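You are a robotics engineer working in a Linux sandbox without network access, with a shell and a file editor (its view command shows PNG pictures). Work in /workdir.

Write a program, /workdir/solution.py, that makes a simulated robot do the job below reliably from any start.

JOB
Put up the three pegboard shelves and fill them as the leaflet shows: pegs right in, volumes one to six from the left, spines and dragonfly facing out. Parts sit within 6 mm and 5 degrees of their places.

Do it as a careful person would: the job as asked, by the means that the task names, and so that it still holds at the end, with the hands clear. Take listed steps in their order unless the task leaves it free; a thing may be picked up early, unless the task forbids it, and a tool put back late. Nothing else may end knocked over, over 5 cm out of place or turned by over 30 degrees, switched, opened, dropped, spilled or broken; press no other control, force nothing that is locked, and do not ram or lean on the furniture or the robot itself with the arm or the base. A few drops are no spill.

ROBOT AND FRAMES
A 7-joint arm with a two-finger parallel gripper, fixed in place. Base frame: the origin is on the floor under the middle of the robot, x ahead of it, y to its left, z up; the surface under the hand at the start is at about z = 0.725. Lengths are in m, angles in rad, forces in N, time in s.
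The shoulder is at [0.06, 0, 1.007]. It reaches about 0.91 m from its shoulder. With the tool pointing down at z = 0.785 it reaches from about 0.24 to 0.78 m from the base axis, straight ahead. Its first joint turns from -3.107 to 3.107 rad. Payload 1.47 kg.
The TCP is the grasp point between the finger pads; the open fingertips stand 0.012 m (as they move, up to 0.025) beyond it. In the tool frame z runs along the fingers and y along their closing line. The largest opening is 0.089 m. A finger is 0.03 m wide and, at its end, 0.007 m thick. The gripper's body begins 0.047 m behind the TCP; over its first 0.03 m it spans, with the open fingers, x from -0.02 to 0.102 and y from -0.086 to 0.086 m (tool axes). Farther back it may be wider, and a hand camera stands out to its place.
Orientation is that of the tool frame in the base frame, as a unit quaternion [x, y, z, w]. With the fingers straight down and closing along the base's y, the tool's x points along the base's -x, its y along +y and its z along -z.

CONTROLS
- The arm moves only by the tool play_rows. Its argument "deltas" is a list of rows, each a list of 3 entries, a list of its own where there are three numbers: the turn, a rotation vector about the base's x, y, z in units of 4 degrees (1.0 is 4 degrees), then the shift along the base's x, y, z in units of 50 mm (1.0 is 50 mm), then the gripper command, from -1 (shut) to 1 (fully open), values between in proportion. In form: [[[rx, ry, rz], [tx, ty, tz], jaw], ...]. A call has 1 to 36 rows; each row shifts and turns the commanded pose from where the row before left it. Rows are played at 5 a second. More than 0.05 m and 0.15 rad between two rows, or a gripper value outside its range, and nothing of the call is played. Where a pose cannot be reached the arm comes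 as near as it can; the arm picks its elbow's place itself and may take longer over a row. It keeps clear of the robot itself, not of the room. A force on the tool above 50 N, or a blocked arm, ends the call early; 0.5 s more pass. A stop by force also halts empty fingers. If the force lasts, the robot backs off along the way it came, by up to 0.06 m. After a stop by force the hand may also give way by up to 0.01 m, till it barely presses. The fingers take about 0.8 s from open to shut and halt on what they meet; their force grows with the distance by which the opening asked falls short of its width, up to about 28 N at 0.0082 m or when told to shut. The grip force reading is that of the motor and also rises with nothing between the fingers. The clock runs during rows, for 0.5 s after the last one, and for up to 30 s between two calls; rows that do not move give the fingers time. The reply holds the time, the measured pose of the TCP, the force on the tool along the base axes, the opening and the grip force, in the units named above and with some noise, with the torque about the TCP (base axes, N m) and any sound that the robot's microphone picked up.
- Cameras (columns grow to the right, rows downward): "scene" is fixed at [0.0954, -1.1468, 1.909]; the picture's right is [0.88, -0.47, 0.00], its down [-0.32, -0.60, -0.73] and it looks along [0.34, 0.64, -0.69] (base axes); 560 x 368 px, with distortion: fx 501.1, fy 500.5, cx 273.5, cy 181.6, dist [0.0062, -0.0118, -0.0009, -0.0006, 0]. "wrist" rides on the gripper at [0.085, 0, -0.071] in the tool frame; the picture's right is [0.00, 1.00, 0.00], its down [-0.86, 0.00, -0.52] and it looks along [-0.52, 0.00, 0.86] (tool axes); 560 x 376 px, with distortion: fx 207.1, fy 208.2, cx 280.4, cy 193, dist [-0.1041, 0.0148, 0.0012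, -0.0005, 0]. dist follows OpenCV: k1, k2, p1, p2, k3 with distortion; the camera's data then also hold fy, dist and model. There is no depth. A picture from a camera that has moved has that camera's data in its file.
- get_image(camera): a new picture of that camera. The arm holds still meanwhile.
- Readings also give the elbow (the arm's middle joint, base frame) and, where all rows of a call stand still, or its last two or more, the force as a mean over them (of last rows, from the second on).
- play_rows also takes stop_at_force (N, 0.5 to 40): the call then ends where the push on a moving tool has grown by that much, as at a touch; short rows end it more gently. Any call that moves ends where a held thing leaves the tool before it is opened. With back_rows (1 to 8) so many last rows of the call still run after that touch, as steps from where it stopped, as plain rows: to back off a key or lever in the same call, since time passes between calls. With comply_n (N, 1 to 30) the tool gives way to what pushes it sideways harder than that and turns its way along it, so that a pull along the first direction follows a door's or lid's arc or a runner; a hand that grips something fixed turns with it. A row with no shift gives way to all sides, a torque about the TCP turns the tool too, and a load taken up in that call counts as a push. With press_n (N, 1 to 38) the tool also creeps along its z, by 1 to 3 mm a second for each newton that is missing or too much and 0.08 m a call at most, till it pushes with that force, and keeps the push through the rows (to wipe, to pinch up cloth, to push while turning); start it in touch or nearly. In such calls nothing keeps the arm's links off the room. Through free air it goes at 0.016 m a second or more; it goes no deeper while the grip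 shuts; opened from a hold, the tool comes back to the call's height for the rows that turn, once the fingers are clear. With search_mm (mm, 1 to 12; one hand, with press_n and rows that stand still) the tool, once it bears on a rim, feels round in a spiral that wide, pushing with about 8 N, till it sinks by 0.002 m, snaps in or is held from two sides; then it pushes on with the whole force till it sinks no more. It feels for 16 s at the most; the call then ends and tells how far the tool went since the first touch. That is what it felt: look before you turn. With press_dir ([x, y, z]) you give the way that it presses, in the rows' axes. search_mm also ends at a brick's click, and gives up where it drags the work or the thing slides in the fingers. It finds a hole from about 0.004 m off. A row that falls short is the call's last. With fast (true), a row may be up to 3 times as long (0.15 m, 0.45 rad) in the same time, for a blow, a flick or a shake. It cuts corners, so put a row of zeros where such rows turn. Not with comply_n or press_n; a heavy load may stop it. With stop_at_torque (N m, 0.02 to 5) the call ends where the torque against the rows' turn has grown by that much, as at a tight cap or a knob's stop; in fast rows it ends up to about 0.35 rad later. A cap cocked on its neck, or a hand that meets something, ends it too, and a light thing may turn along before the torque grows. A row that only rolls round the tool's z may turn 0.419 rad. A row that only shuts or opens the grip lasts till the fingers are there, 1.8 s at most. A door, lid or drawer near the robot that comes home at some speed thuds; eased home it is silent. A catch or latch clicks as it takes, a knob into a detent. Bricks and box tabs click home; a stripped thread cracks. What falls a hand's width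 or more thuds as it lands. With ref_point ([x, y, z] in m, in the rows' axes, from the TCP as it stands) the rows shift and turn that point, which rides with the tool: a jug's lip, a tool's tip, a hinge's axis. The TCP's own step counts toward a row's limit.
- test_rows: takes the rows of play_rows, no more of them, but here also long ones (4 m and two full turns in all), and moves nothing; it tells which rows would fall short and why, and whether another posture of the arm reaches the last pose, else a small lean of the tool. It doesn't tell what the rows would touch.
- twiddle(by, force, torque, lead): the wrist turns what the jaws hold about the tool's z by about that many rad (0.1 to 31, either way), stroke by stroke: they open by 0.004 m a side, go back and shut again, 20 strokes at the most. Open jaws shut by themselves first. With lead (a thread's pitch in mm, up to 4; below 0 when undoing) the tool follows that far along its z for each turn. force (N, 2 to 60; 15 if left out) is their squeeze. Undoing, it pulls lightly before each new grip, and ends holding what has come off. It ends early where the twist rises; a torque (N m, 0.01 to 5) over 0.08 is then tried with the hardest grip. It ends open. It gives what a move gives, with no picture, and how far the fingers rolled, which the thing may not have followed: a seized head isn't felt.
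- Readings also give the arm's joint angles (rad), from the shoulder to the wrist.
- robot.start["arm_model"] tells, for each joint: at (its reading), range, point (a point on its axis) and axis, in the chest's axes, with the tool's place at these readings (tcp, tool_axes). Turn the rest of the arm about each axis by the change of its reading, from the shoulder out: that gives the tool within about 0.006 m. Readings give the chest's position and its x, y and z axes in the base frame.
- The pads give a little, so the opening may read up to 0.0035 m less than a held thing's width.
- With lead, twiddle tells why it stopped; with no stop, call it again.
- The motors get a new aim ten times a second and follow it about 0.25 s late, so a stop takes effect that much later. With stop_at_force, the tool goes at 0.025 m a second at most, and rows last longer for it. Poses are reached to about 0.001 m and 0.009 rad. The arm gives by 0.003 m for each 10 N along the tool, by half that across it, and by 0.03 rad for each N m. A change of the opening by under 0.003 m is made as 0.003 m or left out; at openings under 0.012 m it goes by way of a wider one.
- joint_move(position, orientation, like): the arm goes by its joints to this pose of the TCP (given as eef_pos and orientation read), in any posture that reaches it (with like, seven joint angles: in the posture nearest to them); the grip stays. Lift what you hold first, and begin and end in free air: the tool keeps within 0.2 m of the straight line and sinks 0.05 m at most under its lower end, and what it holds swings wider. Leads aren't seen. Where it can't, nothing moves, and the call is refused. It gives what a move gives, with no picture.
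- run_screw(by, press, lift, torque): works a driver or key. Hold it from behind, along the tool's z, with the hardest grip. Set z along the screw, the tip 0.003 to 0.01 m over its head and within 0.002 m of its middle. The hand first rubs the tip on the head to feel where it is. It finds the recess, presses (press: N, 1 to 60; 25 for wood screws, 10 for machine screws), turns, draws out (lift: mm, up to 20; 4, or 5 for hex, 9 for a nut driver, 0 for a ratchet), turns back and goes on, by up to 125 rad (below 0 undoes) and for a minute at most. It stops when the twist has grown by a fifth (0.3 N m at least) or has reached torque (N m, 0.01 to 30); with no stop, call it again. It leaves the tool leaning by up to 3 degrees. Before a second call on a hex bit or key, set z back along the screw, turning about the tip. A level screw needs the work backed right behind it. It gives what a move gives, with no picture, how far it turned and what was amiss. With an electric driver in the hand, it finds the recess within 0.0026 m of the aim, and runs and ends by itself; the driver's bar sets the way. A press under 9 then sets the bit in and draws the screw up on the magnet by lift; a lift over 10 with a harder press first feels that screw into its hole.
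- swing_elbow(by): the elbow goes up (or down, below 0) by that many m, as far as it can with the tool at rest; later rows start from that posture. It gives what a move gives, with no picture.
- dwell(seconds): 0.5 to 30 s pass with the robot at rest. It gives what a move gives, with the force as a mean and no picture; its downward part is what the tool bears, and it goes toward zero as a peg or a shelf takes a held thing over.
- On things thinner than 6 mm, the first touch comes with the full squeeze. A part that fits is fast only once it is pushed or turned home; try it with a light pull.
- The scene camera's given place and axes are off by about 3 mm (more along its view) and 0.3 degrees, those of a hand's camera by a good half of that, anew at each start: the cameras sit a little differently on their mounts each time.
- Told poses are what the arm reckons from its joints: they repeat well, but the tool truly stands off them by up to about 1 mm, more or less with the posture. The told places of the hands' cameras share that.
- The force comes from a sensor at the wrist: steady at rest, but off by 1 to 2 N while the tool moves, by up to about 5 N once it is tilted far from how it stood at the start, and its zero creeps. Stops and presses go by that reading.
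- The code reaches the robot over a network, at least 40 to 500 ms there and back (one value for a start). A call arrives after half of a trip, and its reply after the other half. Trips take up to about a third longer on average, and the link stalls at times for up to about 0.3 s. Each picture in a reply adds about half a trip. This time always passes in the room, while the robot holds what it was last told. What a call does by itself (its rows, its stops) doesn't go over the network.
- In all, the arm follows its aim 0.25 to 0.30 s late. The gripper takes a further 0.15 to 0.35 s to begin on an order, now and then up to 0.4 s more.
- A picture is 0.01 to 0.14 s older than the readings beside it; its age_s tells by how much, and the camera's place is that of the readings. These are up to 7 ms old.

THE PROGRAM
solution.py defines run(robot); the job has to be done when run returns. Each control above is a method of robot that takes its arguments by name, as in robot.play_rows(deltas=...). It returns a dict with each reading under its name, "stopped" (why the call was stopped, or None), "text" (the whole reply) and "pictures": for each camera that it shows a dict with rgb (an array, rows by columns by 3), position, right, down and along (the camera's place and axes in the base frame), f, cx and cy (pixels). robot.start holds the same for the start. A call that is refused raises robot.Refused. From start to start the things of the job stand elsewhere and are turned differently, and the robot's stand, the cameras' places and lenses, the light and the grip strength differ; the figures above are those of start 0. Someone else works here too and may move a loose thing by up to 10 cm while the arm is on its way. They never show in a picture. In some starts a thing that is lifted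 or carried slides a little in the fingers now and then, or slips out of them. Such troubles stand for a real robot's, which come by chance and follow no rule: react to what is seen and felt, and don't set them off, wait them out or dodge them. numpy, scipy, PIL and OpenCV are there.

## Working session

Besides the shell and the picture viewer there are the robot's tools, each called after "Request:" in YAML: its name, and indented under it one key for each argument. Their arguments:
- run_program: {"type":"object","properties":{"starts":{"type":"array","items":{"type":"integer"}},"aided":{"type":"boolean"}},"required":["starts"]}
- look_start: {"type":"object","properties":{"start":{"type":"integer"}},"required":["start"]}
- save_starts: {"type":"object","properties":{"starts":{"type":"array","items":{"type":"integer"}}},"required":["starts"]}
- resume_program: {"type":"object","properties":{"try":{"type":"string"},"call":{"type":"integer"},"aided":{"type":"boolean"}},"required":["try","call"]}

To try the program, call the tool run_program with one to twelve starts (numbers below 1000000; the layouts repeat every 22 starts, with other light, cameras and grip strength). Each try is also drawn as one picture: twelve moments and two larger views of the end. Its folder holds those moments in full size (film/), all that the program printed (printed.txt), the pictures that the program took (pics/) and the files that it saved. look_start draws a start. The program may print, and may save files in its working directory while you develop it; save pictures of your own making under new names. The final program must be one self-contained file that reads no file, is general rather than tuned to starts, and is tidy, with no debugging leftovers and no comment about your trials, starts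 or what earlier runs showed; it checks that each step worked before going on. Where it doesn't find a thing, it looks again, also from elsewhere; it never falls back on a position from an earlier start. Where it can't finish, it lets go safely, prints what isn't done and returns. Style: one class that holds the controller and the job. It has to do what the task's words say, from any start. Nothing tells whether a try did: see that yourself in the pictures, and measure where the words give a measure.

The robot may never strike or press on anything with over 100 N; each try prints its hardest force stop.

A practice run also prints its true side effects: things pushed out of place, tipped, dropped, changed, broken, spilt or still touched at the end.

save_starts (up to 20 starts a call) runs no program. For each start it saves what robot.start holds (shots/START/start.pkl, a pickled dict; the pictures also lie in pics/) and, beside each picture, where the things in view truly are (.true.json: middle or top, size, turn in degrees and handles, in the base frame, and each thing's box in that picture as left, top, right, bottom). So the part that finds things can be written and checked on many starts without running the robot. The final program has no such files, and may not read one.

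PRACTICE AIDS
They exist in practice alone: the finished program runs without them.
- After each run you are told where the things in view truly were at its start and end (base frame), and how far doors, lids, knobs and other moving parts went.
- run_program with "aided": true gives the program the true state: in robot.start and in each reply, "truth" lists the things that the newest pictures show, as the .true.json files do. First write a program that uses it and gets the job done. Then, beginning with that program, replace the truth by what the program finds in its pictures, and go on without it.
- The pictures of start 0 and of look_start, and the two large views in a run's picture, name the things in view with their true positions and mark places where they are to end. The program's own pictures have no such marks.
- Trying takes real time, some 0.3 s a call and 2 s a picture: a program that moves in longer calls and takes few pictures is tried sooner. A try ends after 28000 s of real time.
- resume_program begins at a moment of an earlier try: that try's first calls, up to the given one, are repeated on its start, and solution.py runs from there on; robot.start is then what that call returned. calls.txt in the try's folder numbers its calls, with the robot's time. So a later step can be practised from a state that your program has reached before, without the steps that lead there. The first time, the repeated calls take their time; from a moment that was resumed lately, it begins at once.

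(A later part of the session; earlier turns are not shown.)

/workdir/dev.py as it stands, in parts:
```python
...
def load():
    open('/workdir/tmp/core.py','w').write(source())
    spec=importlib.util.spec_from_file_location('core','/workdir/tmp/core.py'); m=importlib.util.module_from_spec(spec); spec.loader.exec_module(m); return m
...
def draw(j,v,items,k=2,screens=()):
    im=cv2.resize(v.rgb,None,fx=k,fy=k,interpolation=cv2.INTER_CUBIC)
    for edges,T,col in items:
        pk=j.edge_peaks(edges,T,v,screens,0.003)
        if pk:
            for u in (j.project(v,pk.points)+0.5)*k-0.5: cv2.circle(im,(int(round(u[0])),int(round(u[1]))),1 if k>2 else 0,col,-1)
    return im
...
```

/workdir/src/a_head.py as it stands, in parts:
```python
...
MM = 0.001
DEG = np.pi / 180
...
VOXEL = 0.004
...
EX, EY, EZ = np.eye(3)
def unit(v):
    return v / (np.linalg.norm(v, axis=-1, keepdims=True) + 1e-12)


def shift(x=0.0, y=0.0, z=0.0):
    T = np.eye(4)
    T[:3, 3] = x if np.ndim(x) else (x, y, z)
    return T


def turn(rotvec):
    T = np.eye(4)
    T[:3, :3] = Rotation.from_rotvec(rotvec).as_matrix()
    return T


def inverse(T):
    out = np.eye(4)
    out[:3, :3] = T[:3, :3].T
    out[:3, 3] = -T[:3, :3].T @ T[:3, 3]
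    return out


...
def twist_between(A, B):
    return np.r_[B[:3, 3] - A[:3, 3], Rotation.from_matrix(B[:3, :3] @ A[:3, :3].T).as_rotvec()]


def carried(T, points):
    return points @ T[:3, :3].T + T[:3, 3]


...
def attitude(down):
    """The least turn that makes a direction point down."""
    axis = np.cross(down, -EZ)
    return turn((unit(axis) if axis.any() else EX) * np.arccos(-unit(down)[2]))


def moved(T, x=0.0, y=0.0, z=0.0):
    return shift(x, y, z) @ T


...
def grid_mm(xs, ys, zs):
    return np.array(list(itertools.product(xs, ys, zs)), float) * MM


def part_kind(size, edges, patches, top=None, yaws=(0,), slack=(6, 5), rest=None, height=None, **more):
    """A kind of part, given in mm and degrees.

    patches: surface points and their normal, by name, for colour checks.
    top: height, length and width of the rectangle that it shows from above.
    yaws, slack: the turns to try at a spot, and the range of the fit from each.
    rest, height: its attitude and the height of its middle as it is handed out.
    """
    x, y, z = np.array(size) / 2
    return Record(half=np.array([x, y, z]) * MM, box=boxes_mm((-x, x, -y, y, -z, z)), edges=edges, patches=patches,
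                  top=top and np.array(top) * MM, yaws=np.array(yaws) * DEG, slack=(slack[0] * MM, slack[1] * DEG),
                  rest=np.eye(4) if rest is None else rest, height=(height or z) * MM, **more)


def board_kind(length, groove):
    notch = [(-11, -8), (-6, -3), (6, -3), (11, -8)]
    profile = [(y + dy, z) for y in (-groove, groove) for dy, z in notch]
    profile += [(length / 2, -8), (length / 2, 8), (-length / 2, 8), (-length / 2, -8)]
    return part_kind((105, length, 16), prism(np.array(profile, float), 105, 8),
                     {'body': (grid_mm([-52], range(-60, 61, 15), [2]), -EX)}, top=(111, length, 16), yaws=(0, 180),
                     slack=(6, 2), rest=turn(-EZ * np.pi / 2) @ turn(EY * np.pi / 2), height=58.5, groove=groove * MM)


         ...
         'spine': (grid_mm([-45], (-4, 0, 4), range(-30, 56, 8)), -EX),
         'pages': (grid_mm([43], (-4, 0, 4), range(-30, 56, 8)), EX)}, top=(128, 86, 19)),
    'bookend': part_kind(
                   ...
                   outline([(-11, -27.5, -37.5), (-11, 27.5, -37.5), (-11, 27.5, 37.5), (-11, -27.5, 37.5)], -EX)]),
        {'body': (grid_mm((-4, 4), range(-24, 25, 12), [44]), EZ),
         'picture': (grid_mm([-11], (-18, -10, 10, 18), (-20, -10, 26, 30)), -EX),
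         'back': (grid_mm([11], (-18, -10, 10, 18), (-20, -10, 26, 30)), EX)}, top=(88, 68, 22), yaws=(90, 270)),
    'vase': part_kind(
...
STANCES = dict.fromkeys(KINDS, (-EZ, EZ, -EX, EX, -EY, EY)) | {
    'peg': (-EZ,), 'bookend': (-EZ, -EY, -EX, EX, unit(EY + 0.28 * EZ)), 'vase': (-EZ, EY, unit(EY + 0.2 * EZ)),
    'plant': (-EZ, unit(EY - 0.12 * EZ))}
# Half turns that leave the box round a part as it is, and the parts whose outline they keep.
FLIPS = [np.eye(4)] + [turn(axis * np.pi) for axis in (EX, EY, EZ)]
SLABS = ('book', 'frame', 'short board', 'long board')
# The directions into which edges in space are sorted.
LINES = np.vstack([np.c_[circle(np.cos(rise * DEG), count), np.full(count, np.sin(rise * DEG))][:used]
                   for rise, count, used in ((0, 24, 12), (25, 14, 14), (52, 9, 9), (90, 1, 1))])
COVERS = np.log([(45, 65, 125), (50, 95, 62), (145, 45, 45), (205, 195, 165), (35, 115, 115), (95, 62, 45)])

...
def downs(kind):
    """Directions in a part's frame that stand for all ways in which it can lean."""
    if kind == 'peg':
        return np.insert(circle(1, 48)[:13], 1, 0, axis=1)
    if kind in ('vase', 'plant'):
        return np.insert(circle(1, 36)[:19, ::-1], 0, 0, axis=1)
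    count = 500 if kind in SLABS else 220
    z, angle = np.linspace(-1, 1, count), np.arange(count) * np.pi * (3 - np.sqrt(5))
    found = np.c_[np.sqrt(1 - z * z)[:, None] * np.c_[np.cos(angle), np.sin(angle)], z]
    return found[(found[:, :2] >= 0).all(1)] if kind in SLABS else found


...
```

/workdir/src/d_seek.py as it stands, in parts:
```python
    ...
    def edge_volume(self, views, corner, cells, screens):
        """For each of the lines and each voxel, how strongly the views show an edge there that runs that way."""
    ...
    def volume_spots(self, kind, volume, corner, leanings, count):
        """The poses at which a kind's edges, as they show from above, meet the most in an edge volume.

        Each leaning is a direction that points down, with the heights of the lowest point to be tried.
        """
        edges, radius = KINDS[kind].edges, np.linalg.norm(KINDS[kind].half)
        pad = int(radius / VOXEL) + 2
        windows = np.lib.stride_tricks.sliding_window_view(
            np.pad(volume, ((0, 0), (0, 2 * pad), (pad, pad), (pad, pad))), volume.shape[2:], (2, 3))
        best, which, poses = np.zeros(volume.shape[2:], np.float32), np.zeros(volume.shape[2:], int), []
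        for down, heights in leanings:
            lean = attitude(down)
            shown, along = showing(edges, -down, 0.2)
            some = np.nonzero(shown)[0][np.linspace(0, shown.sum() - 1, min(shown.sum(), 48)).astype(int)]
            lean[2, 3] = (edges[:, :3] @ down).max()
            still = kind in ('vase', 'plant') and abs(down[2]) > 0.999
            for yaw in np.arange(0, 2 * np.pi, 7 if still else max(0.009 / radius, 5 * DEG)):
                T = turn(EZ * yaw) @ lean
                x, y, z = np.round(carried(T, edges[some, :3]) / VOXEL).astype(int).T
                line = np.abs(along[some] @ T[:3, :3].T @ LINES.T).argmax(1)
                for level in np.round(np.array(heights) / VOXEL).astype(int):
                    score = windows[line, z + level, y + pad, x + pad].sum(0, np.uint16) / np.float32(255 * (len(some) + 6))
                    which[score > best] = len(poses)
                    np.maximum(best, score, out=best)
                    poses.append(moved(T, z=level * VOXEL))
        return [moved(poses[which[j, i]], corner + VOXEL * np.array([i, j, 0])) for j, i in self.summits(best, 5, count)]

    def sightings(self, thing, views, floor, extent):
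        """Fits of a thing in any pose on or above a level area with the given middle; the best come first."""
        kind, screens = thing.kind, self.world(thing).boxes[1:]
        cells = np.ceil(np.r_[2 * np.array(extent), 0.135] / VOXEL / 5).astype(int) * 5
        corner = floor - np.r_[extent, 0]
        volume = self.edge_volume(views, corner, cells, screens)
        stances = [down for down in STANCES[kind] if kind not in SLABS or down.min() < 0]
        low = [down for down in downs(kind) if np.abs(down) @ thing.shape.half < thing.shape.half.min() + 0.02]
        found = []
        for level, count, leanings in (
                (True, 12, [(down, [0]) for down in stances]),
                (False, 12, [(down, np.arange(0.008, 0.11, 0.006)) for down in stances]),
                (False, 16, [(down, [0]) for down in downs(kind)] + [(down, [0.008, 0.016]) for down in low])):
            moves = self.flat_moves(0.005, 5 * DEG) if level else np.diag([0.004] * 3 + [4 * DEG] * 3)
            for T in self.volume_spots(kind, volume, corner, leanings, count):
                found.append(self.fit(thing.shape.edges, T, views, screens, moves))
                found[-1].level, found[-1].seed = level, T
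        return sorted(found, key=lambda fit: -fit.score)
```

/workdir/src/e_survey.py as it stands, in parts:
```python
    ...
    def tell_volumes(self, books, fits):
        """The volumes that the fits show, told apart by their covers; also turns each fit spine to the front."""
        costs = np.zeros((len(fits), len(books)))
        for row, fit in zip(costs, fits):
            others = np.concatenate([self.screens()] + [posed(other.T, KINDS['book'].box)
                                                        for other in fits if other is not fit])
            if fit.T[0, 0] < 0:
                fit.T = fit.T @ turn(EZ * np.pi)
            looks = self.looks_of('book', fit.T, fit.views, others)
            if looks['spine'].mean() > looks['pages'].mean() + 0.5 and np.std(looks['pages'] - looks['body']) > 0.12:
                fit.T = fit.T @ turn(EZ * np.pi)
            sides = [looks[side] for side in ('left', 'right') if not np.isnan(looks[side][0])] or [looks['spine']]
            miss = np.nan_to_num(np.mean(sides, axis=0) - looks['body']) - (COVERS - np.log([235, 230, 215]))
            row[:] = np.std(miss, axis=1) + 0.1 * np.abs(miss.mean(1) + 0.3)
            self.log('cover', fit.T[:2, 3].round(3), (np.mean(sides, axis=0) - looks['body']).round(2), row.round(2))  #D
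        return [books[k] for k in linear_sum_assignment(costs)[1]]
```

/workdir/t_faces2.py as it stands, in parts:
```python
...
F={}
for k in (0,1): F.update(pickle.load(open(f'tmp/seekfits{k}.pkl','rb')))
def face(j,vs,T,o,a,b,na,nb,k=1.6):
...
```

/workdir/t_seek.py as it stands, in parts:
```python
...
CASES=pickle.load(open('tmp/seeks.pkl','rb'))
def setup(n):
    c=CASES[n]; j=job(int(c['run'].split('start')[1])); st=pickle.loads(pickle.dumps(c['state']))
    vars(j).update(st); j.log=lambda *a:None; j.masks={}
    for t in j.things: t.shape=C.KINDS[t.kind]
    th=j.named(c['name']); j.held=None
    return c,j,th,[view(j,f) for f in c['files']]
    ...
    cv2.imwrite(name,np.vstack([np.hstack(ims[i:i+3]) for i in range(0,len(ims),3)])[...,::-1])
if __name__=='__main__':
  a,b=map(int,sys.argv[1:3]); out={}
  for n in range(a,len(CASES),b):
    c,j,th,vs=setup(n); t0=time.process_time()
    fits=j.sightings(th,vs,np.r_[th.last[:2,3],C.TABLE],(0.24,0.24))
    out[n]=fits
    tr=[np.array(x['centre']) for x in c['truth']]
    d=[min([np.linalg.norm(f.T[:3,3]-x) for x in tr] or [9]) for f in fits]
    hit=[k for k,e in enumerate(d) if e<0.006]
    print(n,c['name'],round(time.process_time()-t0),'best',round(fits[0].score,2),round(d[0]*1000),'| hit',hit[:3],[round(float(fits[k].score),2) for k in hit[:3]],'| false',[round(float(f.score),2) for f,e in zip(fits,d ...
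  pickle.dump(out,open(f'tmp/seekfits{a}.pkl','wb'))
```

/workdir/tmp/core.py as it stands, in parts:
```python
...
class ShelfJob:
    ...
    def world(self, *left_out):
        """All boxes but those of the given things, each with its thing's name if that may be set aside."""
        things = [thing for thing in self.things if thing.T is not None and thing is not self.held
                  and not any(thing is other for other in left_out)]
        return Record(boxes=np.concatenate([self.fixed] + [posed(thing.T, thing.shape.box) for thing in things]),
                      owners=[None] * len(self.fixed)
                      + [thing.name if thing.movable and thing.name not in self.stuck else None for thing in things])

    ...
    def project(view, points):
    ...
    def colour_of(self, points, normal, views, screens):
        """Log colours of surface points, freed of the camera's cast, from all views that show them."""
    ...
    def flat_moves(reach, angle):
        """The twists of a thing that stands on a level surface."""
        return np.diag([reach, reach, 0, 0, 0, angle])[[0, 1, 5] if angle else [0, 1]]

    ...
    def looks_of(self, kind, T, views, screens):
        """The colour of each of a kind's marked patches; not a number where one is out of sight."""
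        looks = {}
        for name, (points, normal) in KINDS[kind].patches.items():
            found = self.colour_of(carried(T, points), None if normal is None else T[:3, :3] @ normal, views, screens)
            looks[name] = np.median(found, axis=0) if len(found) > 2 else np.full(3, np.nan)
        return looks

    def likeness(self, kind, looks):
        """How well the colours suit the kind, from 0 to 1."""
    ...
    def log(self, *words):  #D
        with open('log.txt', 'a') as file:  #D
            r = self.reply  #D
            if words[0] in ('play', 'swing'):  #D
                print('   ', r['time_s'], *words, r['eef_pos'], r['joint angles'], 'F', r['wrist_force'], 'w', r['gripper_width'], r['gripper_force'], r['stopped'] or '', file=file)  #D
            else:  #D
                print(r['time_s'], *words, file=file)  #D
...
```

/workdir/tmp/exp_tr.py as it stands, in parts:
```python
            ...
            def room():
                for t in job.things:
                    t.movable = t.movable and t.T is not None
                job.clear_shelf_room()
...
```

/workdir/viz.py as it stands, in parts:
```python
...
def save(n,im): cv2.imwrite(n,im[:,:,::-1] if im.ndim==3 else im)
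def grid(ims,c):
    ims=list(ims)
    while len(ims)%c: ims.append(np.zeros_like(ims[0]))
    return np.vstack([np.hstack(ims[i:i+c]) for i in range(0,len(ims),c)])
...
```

View /workdir/tmp/m.png

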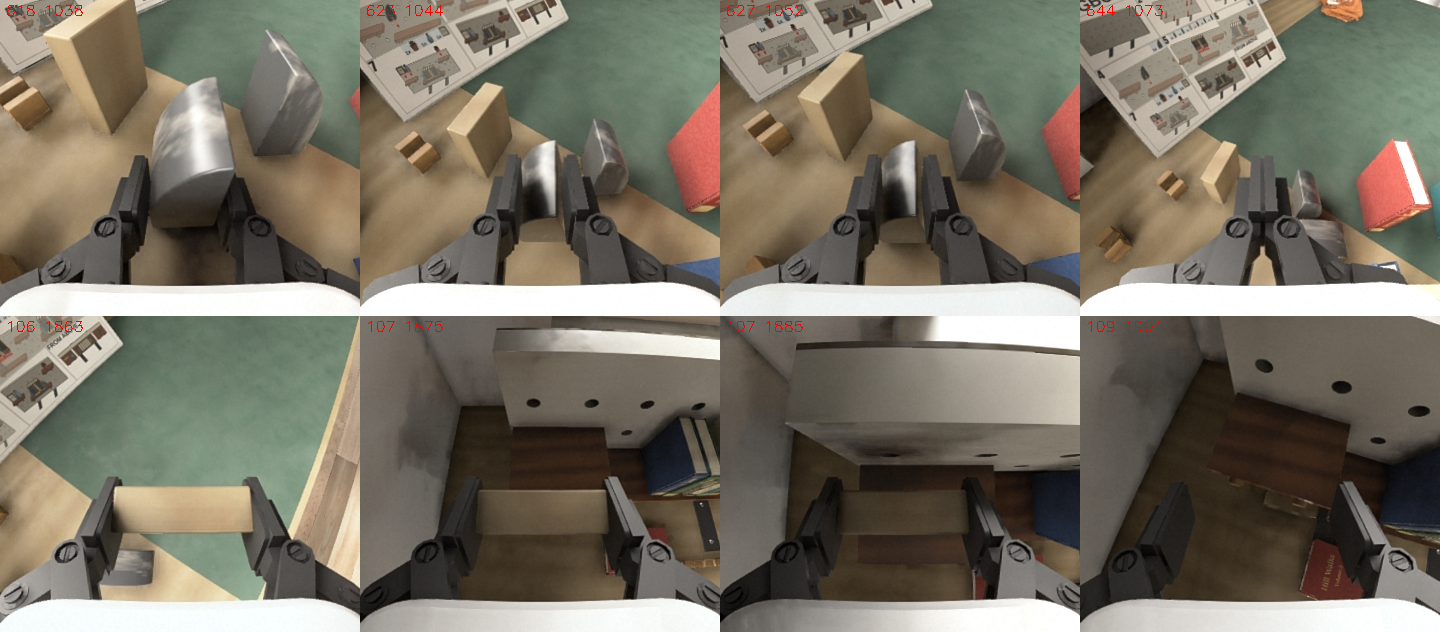

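```bash
cd /workdir && cp -r src old/src_v2b
python - <<'F'
import re
p='src/a_head.py'; s=open(p).read()
s=s.replace('''def part_kind(size, edges, patches, top=None, yaws=(0,), slack=(6, 5), rest=None, height=None, **more):
    """A kind of part, given in mm and degrees.

    patches: surface points and their normal, by name, for colour checks.
''','''def mark(xs, ys, zs, plain_zs, normal, contrast):
    """A print on a face: points on it, points beside it, the face's normal, and by how much the print is lighter."""
    return grid_mm(xs, ys, zs), grid_mm(xs, ys, plain_zs), normal, contrast


def part_kind(size, edges, patches, top=None, yaws=(0,), slack=(6, 5), rest=None, height=None, marks=()):
    """A kind of part, given in mm and degrees.

    patches: surface points and their normal, by name, for colour checks.
    marks: the prints that tell which way round it is.
''')
s=s.replace("height=(height or z) * MM, **more)","height=(height or z) * MM, marks=marks)")
s=s.replace(", height=58.5, groove=groove * MM)",", height=58.5)")
s=s.replace('''         'pages': (grid_mm([43], (-4, 0, 4), range(-30, 56, 8)), EX)}, top=(128, 86, 19)),''',
'''         'pages': (grid_mm([43], (-4, 0, 4), range(-30, 56, 8)), EX)}, top=(128, 86, 19),
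        marks=(mark([-45], (-3, 0, 3), (32, 36, 40, 44, -52, -55, -58), (-32, -36, -40, -44, 52, 55, 58), -EX, 0.2),
               mark(range(-26, 27, 3), [-11], (28, 30, 32), (0, 42, 46), -EY, 0.12))),''')
s=s.replace('''        {'body': (grid_mm((-4, 4), range(-24, 25, 12), [44]), EZ),
         'picture': (grid_mm([-11], (-18, -10, 10, 18), (-20, -10, 26, 30)), -EX),
         'back': (grid_mm([11], (-18, -10, 10, 18), (-20, -10, 26, 30)), EX)}, top=(88, 68, 22), yaws=(90, 270)),''',
'''        {'body': (grid_mm((-4, 4), range(-24, 25, 12), [44]), EZ)}, top=(88, 68, 22), yaws=(90, 270),
        marks=(mark([-11], (-14, -11, -8, 8, 11, 14), (2, 4, 8, 10), (-8, -6, 19, 21), -EX, -0.1),)),''')
open(p,'w').write(s)
p='src/d_seek.py'; s=open(p).read()
i=s.index('    def sightings(')
s=s[:i]+'''    def sightings(self, thing, views, floor, extent):
        """Fits of a thing in any pose on or above an area of a floor; the best come first, and no two are alike."""
        kind, screens = thing.kind, self.world(thing).boxes[1:]
        cells = np.ceil(np.r_[2 * np.array(extent), 0.135] / VOXEL / 5).astype(int) * 5
        corner = floor[:3, 3] - np.r_[extent, 0]
        volume = self.edge_volume(views, corner, cells, screens)
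        stances = [down for down in STANCES[kind] if kind not in SLABS or down.min() < 0]
        low = [down for down in downs(kind) if np.abs(down) @ thing.shape.half < thing.shape.half.min() + 0.02]
        found, kept = [], []
        for moves, count, leanings in (
                (self.flat_moves(0.005, 5 * DEG), 12, [(down, [0]) for down in stances]),
                (ALL_MOVES, 12, [(down, np.arange(0.008, 0.11, 0.006)) for down in stances]),
                (ALL_MOVES, 16, [(down, [0]) for down in downs(kind)] + [(down, [0.008, 0.016]) for down in low])):
            found += [self.rated(thing, self.fit(thing.shape.edges, T, views, screens, moves).T, views, floor)
                      for T in self.volume_spots(kind, volume, corner, leanings, count)]
        for fit in sorted(found, key=lambda fit: -fit.merit):
            if all(np.linalg.norm((fit.T - other.T)[:3, 3]) > 0.02 for other in kept):
                kept.append(fit)
        return kept

    @staticmethod
    def rested(thing, T, floor):
        """A pose set square on a floor if it is nearly so, and whether it was; a round thing is rolled so that y is level."""
        T = inverse(floor) @ T
        if thing.kind == 'peg':
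            T = T @ turn(EX * np.arctan2(-T[2, 1], T[2, 2]))
        elif thing.kind in ROUND:
            T = T @ turn(EZ * np.arctan2(-T[2, 1], -T[2, 0]))
        down = T[:3, :3] @ max(STANCES[thing.kind], key=lambda down: -T[2, :3] @ down)
        level = shift(T[:3, 3]) @ attitude(down) @ shift(-T[:3, 3]) @ T
        lowest = carried(level, thing.shape.edges[:, :3])[:, 2].min()
        resting = -down[2] > np.cos(2 * DEG + 0.002 / thing.shape.half.max()) and abs(lowest) < 0.003
        return floor @ (moved(level, z=-lowest) if resting else T), resting

    def rated(self, thing, T, views, floor):
        """A thing's fit at about a pose, with a merit that also counts its colours and how it meets the room."""
        boxes = self.world(thing).boxes
        T, resting = self.rested(thing, T, floor)
        fit = self.fit(thing.shape.edges, T, views, boxes[1:], self.flat_moves(0.001, DEG), scales=(1.0,))
        inside = np.einsum('bji,bnj->bni', boxes[:, :3, :3], carried(fit.T, thing.shape.edges[:, :3]) - boxes[:, None, :3, 3])
        depth = (boxes[:, None, 3, :3] - np.abs(inside)).min(2).max(0)
        looks = self.looks_of(thing.kind, fit.T, views, boxes[1:])
        fit.parts = (self.likeness(thing.kind, looks), self.cover_likeness(thing, looks), np.mean(depth > 0.005), depth.max(), resting)  #D
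        fit.merit = (fit.score * self.likeness(thing.kind, looks) * self.cover_likeness(thing, looks)
                     * np.exp(-8 * np.mean(depth > 0.005) - 100 * max(-0.004 - depth.max(), 0)) + 0.03 * resting)
        return fit

    @staticmethod
    def cover_likeness(thing, looks):
        """How well the tint of the covers suits a volume, from 0 to 1."""
        sides = [looks[side] for side in ('left', 'right') if side in looks and not np.isnan(looks[side][0])]
        if not sides:
            return 0.8 if thing.kind == 'book' else 1.0
        seen, known = np.mean(sides, axis=0), COVERS[thing.name]
        seen, known = seen - seen.mean(), known - known.mean()
        miss = np.linalg.norm(seen - known * np.clip(seen @ known / (known @ known), 0.4, 1.4))
        return float(np.clip(1.4 - 4 * miss, 0.2, 1))

    def print_evidence(self, thing, T, views, screens):
        """How well the prints that show bear out a pose: above 0 if they do, below if they do not."""
        total, sign = 0.0, -1 if thing.name == PALE_VOLUME else 1
        for on, beside, normal, contrast in thing.shape.marks:
            found, weights = 0.0, 1e-6
            for view in views:
                way = view.T[:3, 3] - carried(T, on.mean(0))
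                inked, plain = (self.colour_of(carried(T, points), T[:3, :3] @ normal, [view], screens) for points in (on, beside))
                if len(inked) + len(plain) > 0.9 * (len(on) + len(beside)):
                    weight = (0.3 * way @ T[:3, :3] @ normal / (way @ way)) ** 2
                    found, weights = found + weight * sign * (inked.mean() - plain.mean()) / contrast, weights + weight
            total += (np.clip(found / weights, -1, 1) - 0.5) * min(weights / 0.3, 1)
        return total

    def right_way_round(self, thing, T, views):
        """Of the half turns that keep a thing's outline, the one that its edges and its prints bear out best."""
        screens = self.world(thing).boxes[1:]

        def merit(T):
            return (self.fit(thing.shape.edges, T, views, screens, self.flat_moves(0.001, 0), scales=(1.0,)).score
                    + 0.15 * self.print_evidence(thing, T, views, screens)
                    - 0.004 * np.linalg.norm(twist_between(thing.last, T)[3:]))

        return max((T @ flip for flip in FLIPS), key=merit) if thing.kind in SLABS else T
'''
open(p,'w').write(s)
p='src/a_head.py'; s=open(p).read()
s=s.replace('''COVERS = np.log([(45, 65, 125), (50, 95, 62), (145, 45, 45), (205, 195, 165), (35, 115, 115), (95, 62, 45)])''',
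'''ALL_MOVES = np.diag([0.004] * 3 + [4 * DEG] * 3)
COVERS = {f'volume {k + 1}': np.log(colour) for k, colour in enumerate(
    ((45, 65, 125), (50, 95, 62), (145, 45, 45), (205, 195, 165), (35, 115, 115), (95, 62, 45)))}
PALE_VOLUME = 'volume 4\'''')
s=s.replace('''    'peg': (-EZ,), 'bookend': (-EZ, -EY, -EX, EX, unit(EY + 0.28 * EZ)), 'vase': (-EZ, EY, unit(EY + 0.2 * EZ)),
    'plant': (-EZ, unit(EY - 0.12 * EZ))}''','''    'peg': (-EZ,), 'bookend': (-EZ, -EY, -EX, EX, unit(EY + 0.28 * EZ)), 'vase': (-EZ, EX, unit(EX + 0.2 * EZ)),
    'plant': (-EZ, unit(EX - 0.12 * EZ))}''')
s=s.replace("SLABS = ('book', 'frame', 'short board', 'long board')","SLABS = ('book', 'frame', 'short board', 'long board')\nROUND = ('vase', 'plant')")
s=s.replace("    if kind in ('vase', 'plant'):\n","    if kind in ROUND:\n")
open(p,'w').write(s)
p='src/d_seek.py'; s=open(p).read(); s=s.replace("kind in ('vase', 'plant') and","kind in ROUND and"); open(p,'w').write(s)
p='src/e_survey.py'; s=open(p).read()
s=s.replace("(COVERS - np.log([235, 230, 215]))","(list(COVERS.values()) - np.log([235, 230, 215]))"); open(p,'w').write(s)
p='t_seek.py'; s=open(p).read()
i=s.index("if __name__")
s=s[:i]+'''if __name__=='__main__':
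  out={}
  for n in (range(int(sys.argv[1]),len(CASES),2) if sys.argv[2]=='/' else map(int,sys.argv[1:])):
    c,j,th,vs=setup(n); t0=time.process_time()
    fits=j.sightings(th,vs,C.shift(*th.last[:2,3],C.TABLE),(0.24,0.24))
    out[n]=fits
    tr=[np.array(x['centre']) for x in c['truth']]
    d=[min([np.linalg.norm(f.T[:3,3]-x) for x in tr] or [9]) for f in fits]
    hit=[k for k,e in enumerate(d) if e<0.006]
    def show(k): f=fits[k]; return '%d:%.2f/%.2f L%.1f C%.1f in%.2f %s'%(k,f.merit,f.score,*f.parts[:3],'R'*bool(f.parts[4]))
    print(n,c['name'],'HIT' if tr else '?',*[show(k) for k in hit[:1]],'| other',*[show(k) for k in range(len(fits)) if k not in hit][:2-len(hit[:1])],flush=True)
  pickle.dump({n:[vars(f) for f in v] for n,v in out.items()},open(f'tmp/seekfits{sys.argv[1]}.pkl','wb'))
'''
open(p,'w').write(s)
F
grep -n "\.groove\|'picture'\|'back'" src/*.py; timeout 100 python mk_seeks.py 019 023 024 | tail -9 | cut -c1-150
cat > t_seek.sh <<'F'
export OMP_NUM_THREADS=1 OPENBLAS_NUM_THREADS=1
timeout 560 python t_seek.py 0 / > tmp/seek0.txt 2>&1 & sleep 2; timeout 560 python t_seek.py 1 / > tmp/seek1.txt 2>&1; wait; sort -n tmp/seek0.txt tmp/seek1.txt | cut -c1-120 | head -70
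F
bash t_seek.sh
```

```text
45 024_start2 plant 6 from [ 0.71 -0.01  0.04] [] 0
46 024_start2 volume 4 6 from [0.58 0.29 0.27] [([0.571, 0.288, 0.065], 0)] 1
47 024_start2 right bookend 6 from [ 0.31 -0.59  0.21] [] 0
48 024_start2 frame 5 from [ 0.31 -0.44  0.21] [] 0
49 024_start6 vase 5 from [ 0.38 -0.05  0.05] [] 0
50 024_start9 plant 5 from [ 0.39 -0.16  0.04] [] 0
51 024_start9 left bookend 6 from [ 0.49 -0.41  0.21] [] 0
52 024_start9 volume 3 6 from [0.61 0.   0.23] [([0.623, 0.075, 0.024], 91)] 1
53 024_start9 frame 6 from [0.78 0.27 0.23] [] 0
0 volume 3 HIT 0:0.57/0.54 L1.0 C1.0 in0.00 R | other 1:0.24/0.39 L0.6 C1.0 in0.00 
1 peg 6 HIT 0:0.57/0.54 L1.0 C1.0 in0.00 R | other 1:0.42/0.39 L1.0 C1.0 in0.00 R
2 peg 1 HIT 0:0.67/0.64 L1.0 C1.0 in0.00 R | other 1:0.49/0.61 L0.8 C1.0 in0.00 
3 peg 2 HIT 0:0.72/0.69 L1.0 C1.0 in0.00 R | other 2:0.44/0.41 L1.0 C1.0 in0.00 R
4 peg 3 HIT 0:0.77/0.77 L1.0 C1.0 in0.00  | other 3:0.55/0.55 L1.0 C1.0 in0.00 
5 peg 4 HIT 0:0.79/0.79 L1.0 C1.0 in0.00  | other 1:0.55/0.55 L1.0 C1.0 in0.00 
6 peg 5 HIT 0:0.71/0.71 L1.0 C1.0 in0.00  | other 3:0.57/0.57 L1.0 C1.0 in0.00 
7 peg 6 HIT 0:0.63/0.63 L1.0 C1.0 in0.00  | other 3:0.46/0.43 L1.0 C1.0 in0.00 R
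8 long board HIT | other 0:0.56/0.57 L1.0 C1.0 in0.01 R 1:0.31/0.35 L0.8 C1.0 in0.00 R
9 left board HIT 0:0.45/0.56 L0.8 C1.0 in0.00  | other 1:0.39/0.39 L1.0 C1.0 in0.00 
10 right board HIT 0:0.42/0.62 L1.0 C1.0 in0.05  | other 1:0.40/0.51 L0.8 C1.0 in0.01 R
11 left bookend ? | other 0:0.55/0.55 L1.0 C1.0 in0.00  1:0.33/0.31 L1.0 C1.0 in0.00 R
12 volume 1 HIT 0:0.33/0.45 L1.0 C0.8 in0.01  | other 1:0.19/0.29 L0.7 C1.0 in0.00 
13 volume 3 HIT 0:0.22/0.44 L0.6 C0.8 in0.00  | other 1:0.11/0.40 L1.0 C0.2 in0.00 R
14 volume 4 HIT 3:0.22/0.42 L0.6 C0.7 in0.00 R | other 0:0.35/0.32 L1.0 C1.0 in0.00 R
15 volume 5 HIT 1:0.17/0.68 L0.6 C0.8 in0.00  | other 0:0.20/0.32 L0.6 C0.8 in0.00 R
16 volume 6 HIT 0:0.66/0.66 L1.0 C1.0 in0.00  | other 1:0.33/0.30 L1.0 C1.0 in0.00 R
17 right bookend HIT 0:0.66/0.66 L1.0 C1.0 in0.00  | other 1:0.31/0.31 L1.0 C1.0 in0.00 
18 plant ? | other 0:0.59/0.59 L1.0 C1.0 in0.00  1:0.16/0.28 L0.5 C1.0 in0.00 R
19 frame ? | other 0:0.32/0.32 L1.0 C1.0 in0.00  1:0.30/0.31 L0.9 C1.0 in0.00 R
20 vase ? | other 0:0.52/0.49 L1.0 C1.0 in0.00 R 1:0.22/0.22 L1.0 C1.0 in0.00 
21 volume 1 HIT 0:0.59/0.56 L1.0 C1.0 in0.00 R | other 1:0.32/0.29 L1.0 C1.0 in0.00 R
22 volume 5 HIT 0:0.63/0.60 L1.0 C1.0 in0.00 R | other 1:0.30/0.55 L1.0 C0.5 in0.00 R
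23 left bookend ? | other 0:0.52/0.52 L1.0 C1.0 in0.00  1:0.26/0.23 L1.0 C1.0 in0.00 R
24 volume 2 HIT 0:0.57/0.57 L1.0 C1.0 in0.00  | other 1:0.35/0.35 L1.0 C1.0 in0.00 
25 volume 3 HIT | other 0:0.41/0.41 L1.0 C1.0 in0.00  1:0.25/0.22 L1.0 C1.0 in0.00 R
26 volume 4 HIT 0:0.47/0.44 L1.0 C1.0 in0.00 R | other 1:0.29/0.26 L1.0 C1.0 in0.00 R
27 volume 6 HIT 0:0.44/0.48 L1.0 C0.9 in0.00  | other 1:0.22/0.26 L1.0 C0.7 in0.00 R
28 right bookend HIT 1:0.53/0.50 L1.0 C1.0 in0.00 R | other 0:0.53/0.53 L1.0 C1.0 in0.00 
29 plant ? | other 0:0.56/0.56 L1.0 C1.0 in0.00  1:0.27/0.33 L0.7 C1.0 in0.00 R
30 frame ? | other 0:0.33/0.30 L1.0 C1.0 in0.00 R 1:0.29/0.31 L0.9 C1.0 in0.00 
31 vase ? | other 0:0.49/0.46 L1.0 C1.0 in0.00 R 1:0.23/0.20 L1.0 C1.0 in0.00 R
32 frame ? | other 0:0.67/0.64 L1.0 C1.0 in0.00 R 1:0.28/0.30 L1.0 C1.0 in0.02 R
33 peg 1 HIT 0:0.53/0.53 L1.0 C1.0 in0.00  | other 1:0.40/0.37 L1.0 C1.0 in0.00 R
34 peg 2 HIT 0:0.47/0.44 L1.0 C1.0 in0.00 R | other 2:0.43/0.40 L1.0 C1.0 in0.00 R
35 peg 3 HIT 0:0.54/0.54 L1.0 C1.0 in0.00  | other 3:0.39/0.36 L1.0 C1.0 in0.00 R
36 peg 4 HIT 0:0.55/0.55 L1.0 C1.0 in0.00  | other 2:0.45/0.42 L1.0 C1.0 in0.00 R
37 peg 5 HIT 0:0.55/0.55 L1.0 C1.0 in0.00  | other 3:0.46/0.47 L1.0 C1.0 in0.00 
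38 peg 6 HIT 0:0.51/0.51 L1.0 C1.0 in0.00  | other 2:0.36/0.33 L1.0 C1.0 in0.00 R
39 long board HIT 0:0.66/0.63 L1.0 C1.0 in0.00 R | other 1:0.50/0.47 L1.0 C1.0 in0.00 R
40 frame ? | other 0:0.44/0.69 L0.6 C1.0 in0.00  1:0.27/0.24 L1.0 C1.0 in0.00 R
41 volume 6 HIT 0:0.66/0.63 L1.0 C1.0 in0.00 R | other 1:0.32/0.29 L1.0 C1.0 in0.00 R
42 left board HIT 1:0.37/0.56 L1.0 C1.0 in0.05  | other 0:0.43/0.52 L1.0 C1.0 in0.02 
43 volume 6 HIT 0:0.64/0.61 L1.0 C1.0 in0.00 R | other 1:0.24/0.21 L1.0 C1.0 in0.00 R
44 right bookend ? | other 0:0.68/0.65 L1.0 C1.0 in0.00 R 1:0.37/0.34 L1.0 C1.0 in0.00 R
45 plant ? | other 0:0.56/0.53 L1.0 C1.0 in0.00 R 1:0.25/0.32 L0.7 C1.0 in0.00 R
46 volume 4 HIT 0:0.52/0.53 L1.0 C0.9 in0.00 R | other 1:0.35/0.35 L1.0 C1.0 in0.00 
47 right bookend ? | other 0:0.72/0.69 L1.0 C1.0 in0.00 R 1:0.31/0.31 L1.0 C1.0 in0.00 
48 frame ? | other 0:0.64/0.61 L1.0 C1.0 in0.00 R 1:0.34/0.31 L1.0 C1.0 in0.00 R
49 vase ? | other 0:0.56/0.53 L1.0 C1.0 in0.00 R 1:0.03/0.23 L0.0 C1.0 in0.05 R
50 plant ? | other 0:0.53/0.50 L1.0 C1.0 in0.00 R 1:0.32/0.29 L1.0 C1.0 in0.00 R
51 left bookend ? | other 0:0.57/0.54 L1.0 C1.0 in0.00 R 1:0.36/0.33 L1.0 C1.0 in0.00 R
52 volume 3 HIT 0:0.39/0.60 L0.6 C1.0 in0.00  | other 1:0.25/0.39 L0.6 C1.0 in0.00 
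53 frame ? | other 0:0.45/0.66 L0.6 C1.0 in0.00 R 1:0.35/0.35 L1.0 C1.0 in0.00 
```

```bash
cd /workdir && cat > t_seekv.py <<'F'
from t_seek import *
F={}
for k in (0,1): F.update(pickle.load(open(f'tmp/seekfits{k}.pkl','rb')))
ims=[]
for n in map(int,sys.argv[1:]):
    c,j,th,vs=setup(n); T=F[n][0]['T']; print(n,(T[:3,3]).round(3),c['truth'][:1] and c['truth'][0]['centre'])
    for v in (vs[1],vs[-2]):
        im=draw(j,v,[(th.shape.edges,T,(255,0,255))],2); u=(j.project(v,np.r_[(T[:2,3]+th.last[:2,3])/2,C.TABLE+.02])*2).astype(int)
        im=np.pad(im,((600,600),(600,600),(0,0)))[u[1]+600-170:u[1]+600+170,u[0]+600-200:u[0]+600+200]
        im=(255*(im/255)**0.7).astype(np.uint8); cv2.putText(im,str(n),(5,15),0,0.5,(255,0,0),1); ims.append(im)
viz.save('tmp/m.png',viz.grid(ims,4))
F
timeout 200 python t_seekv.py 19 30 8 25 53 52
```

```text
19 [ 0.784 -0.219  0.757] []
30 [0.576 0.321 0.769] []
8 [ 0.562 -0.436  0.733] [0.57, -0.448, 0.733]
25 [0.615 0.128 0.755] [0.618, 0.127, 0.763]
53 [0.713 0.247 0.759] []
52 [0.622 0.125 0.748] [0.623, 0.125, 0.749]
```

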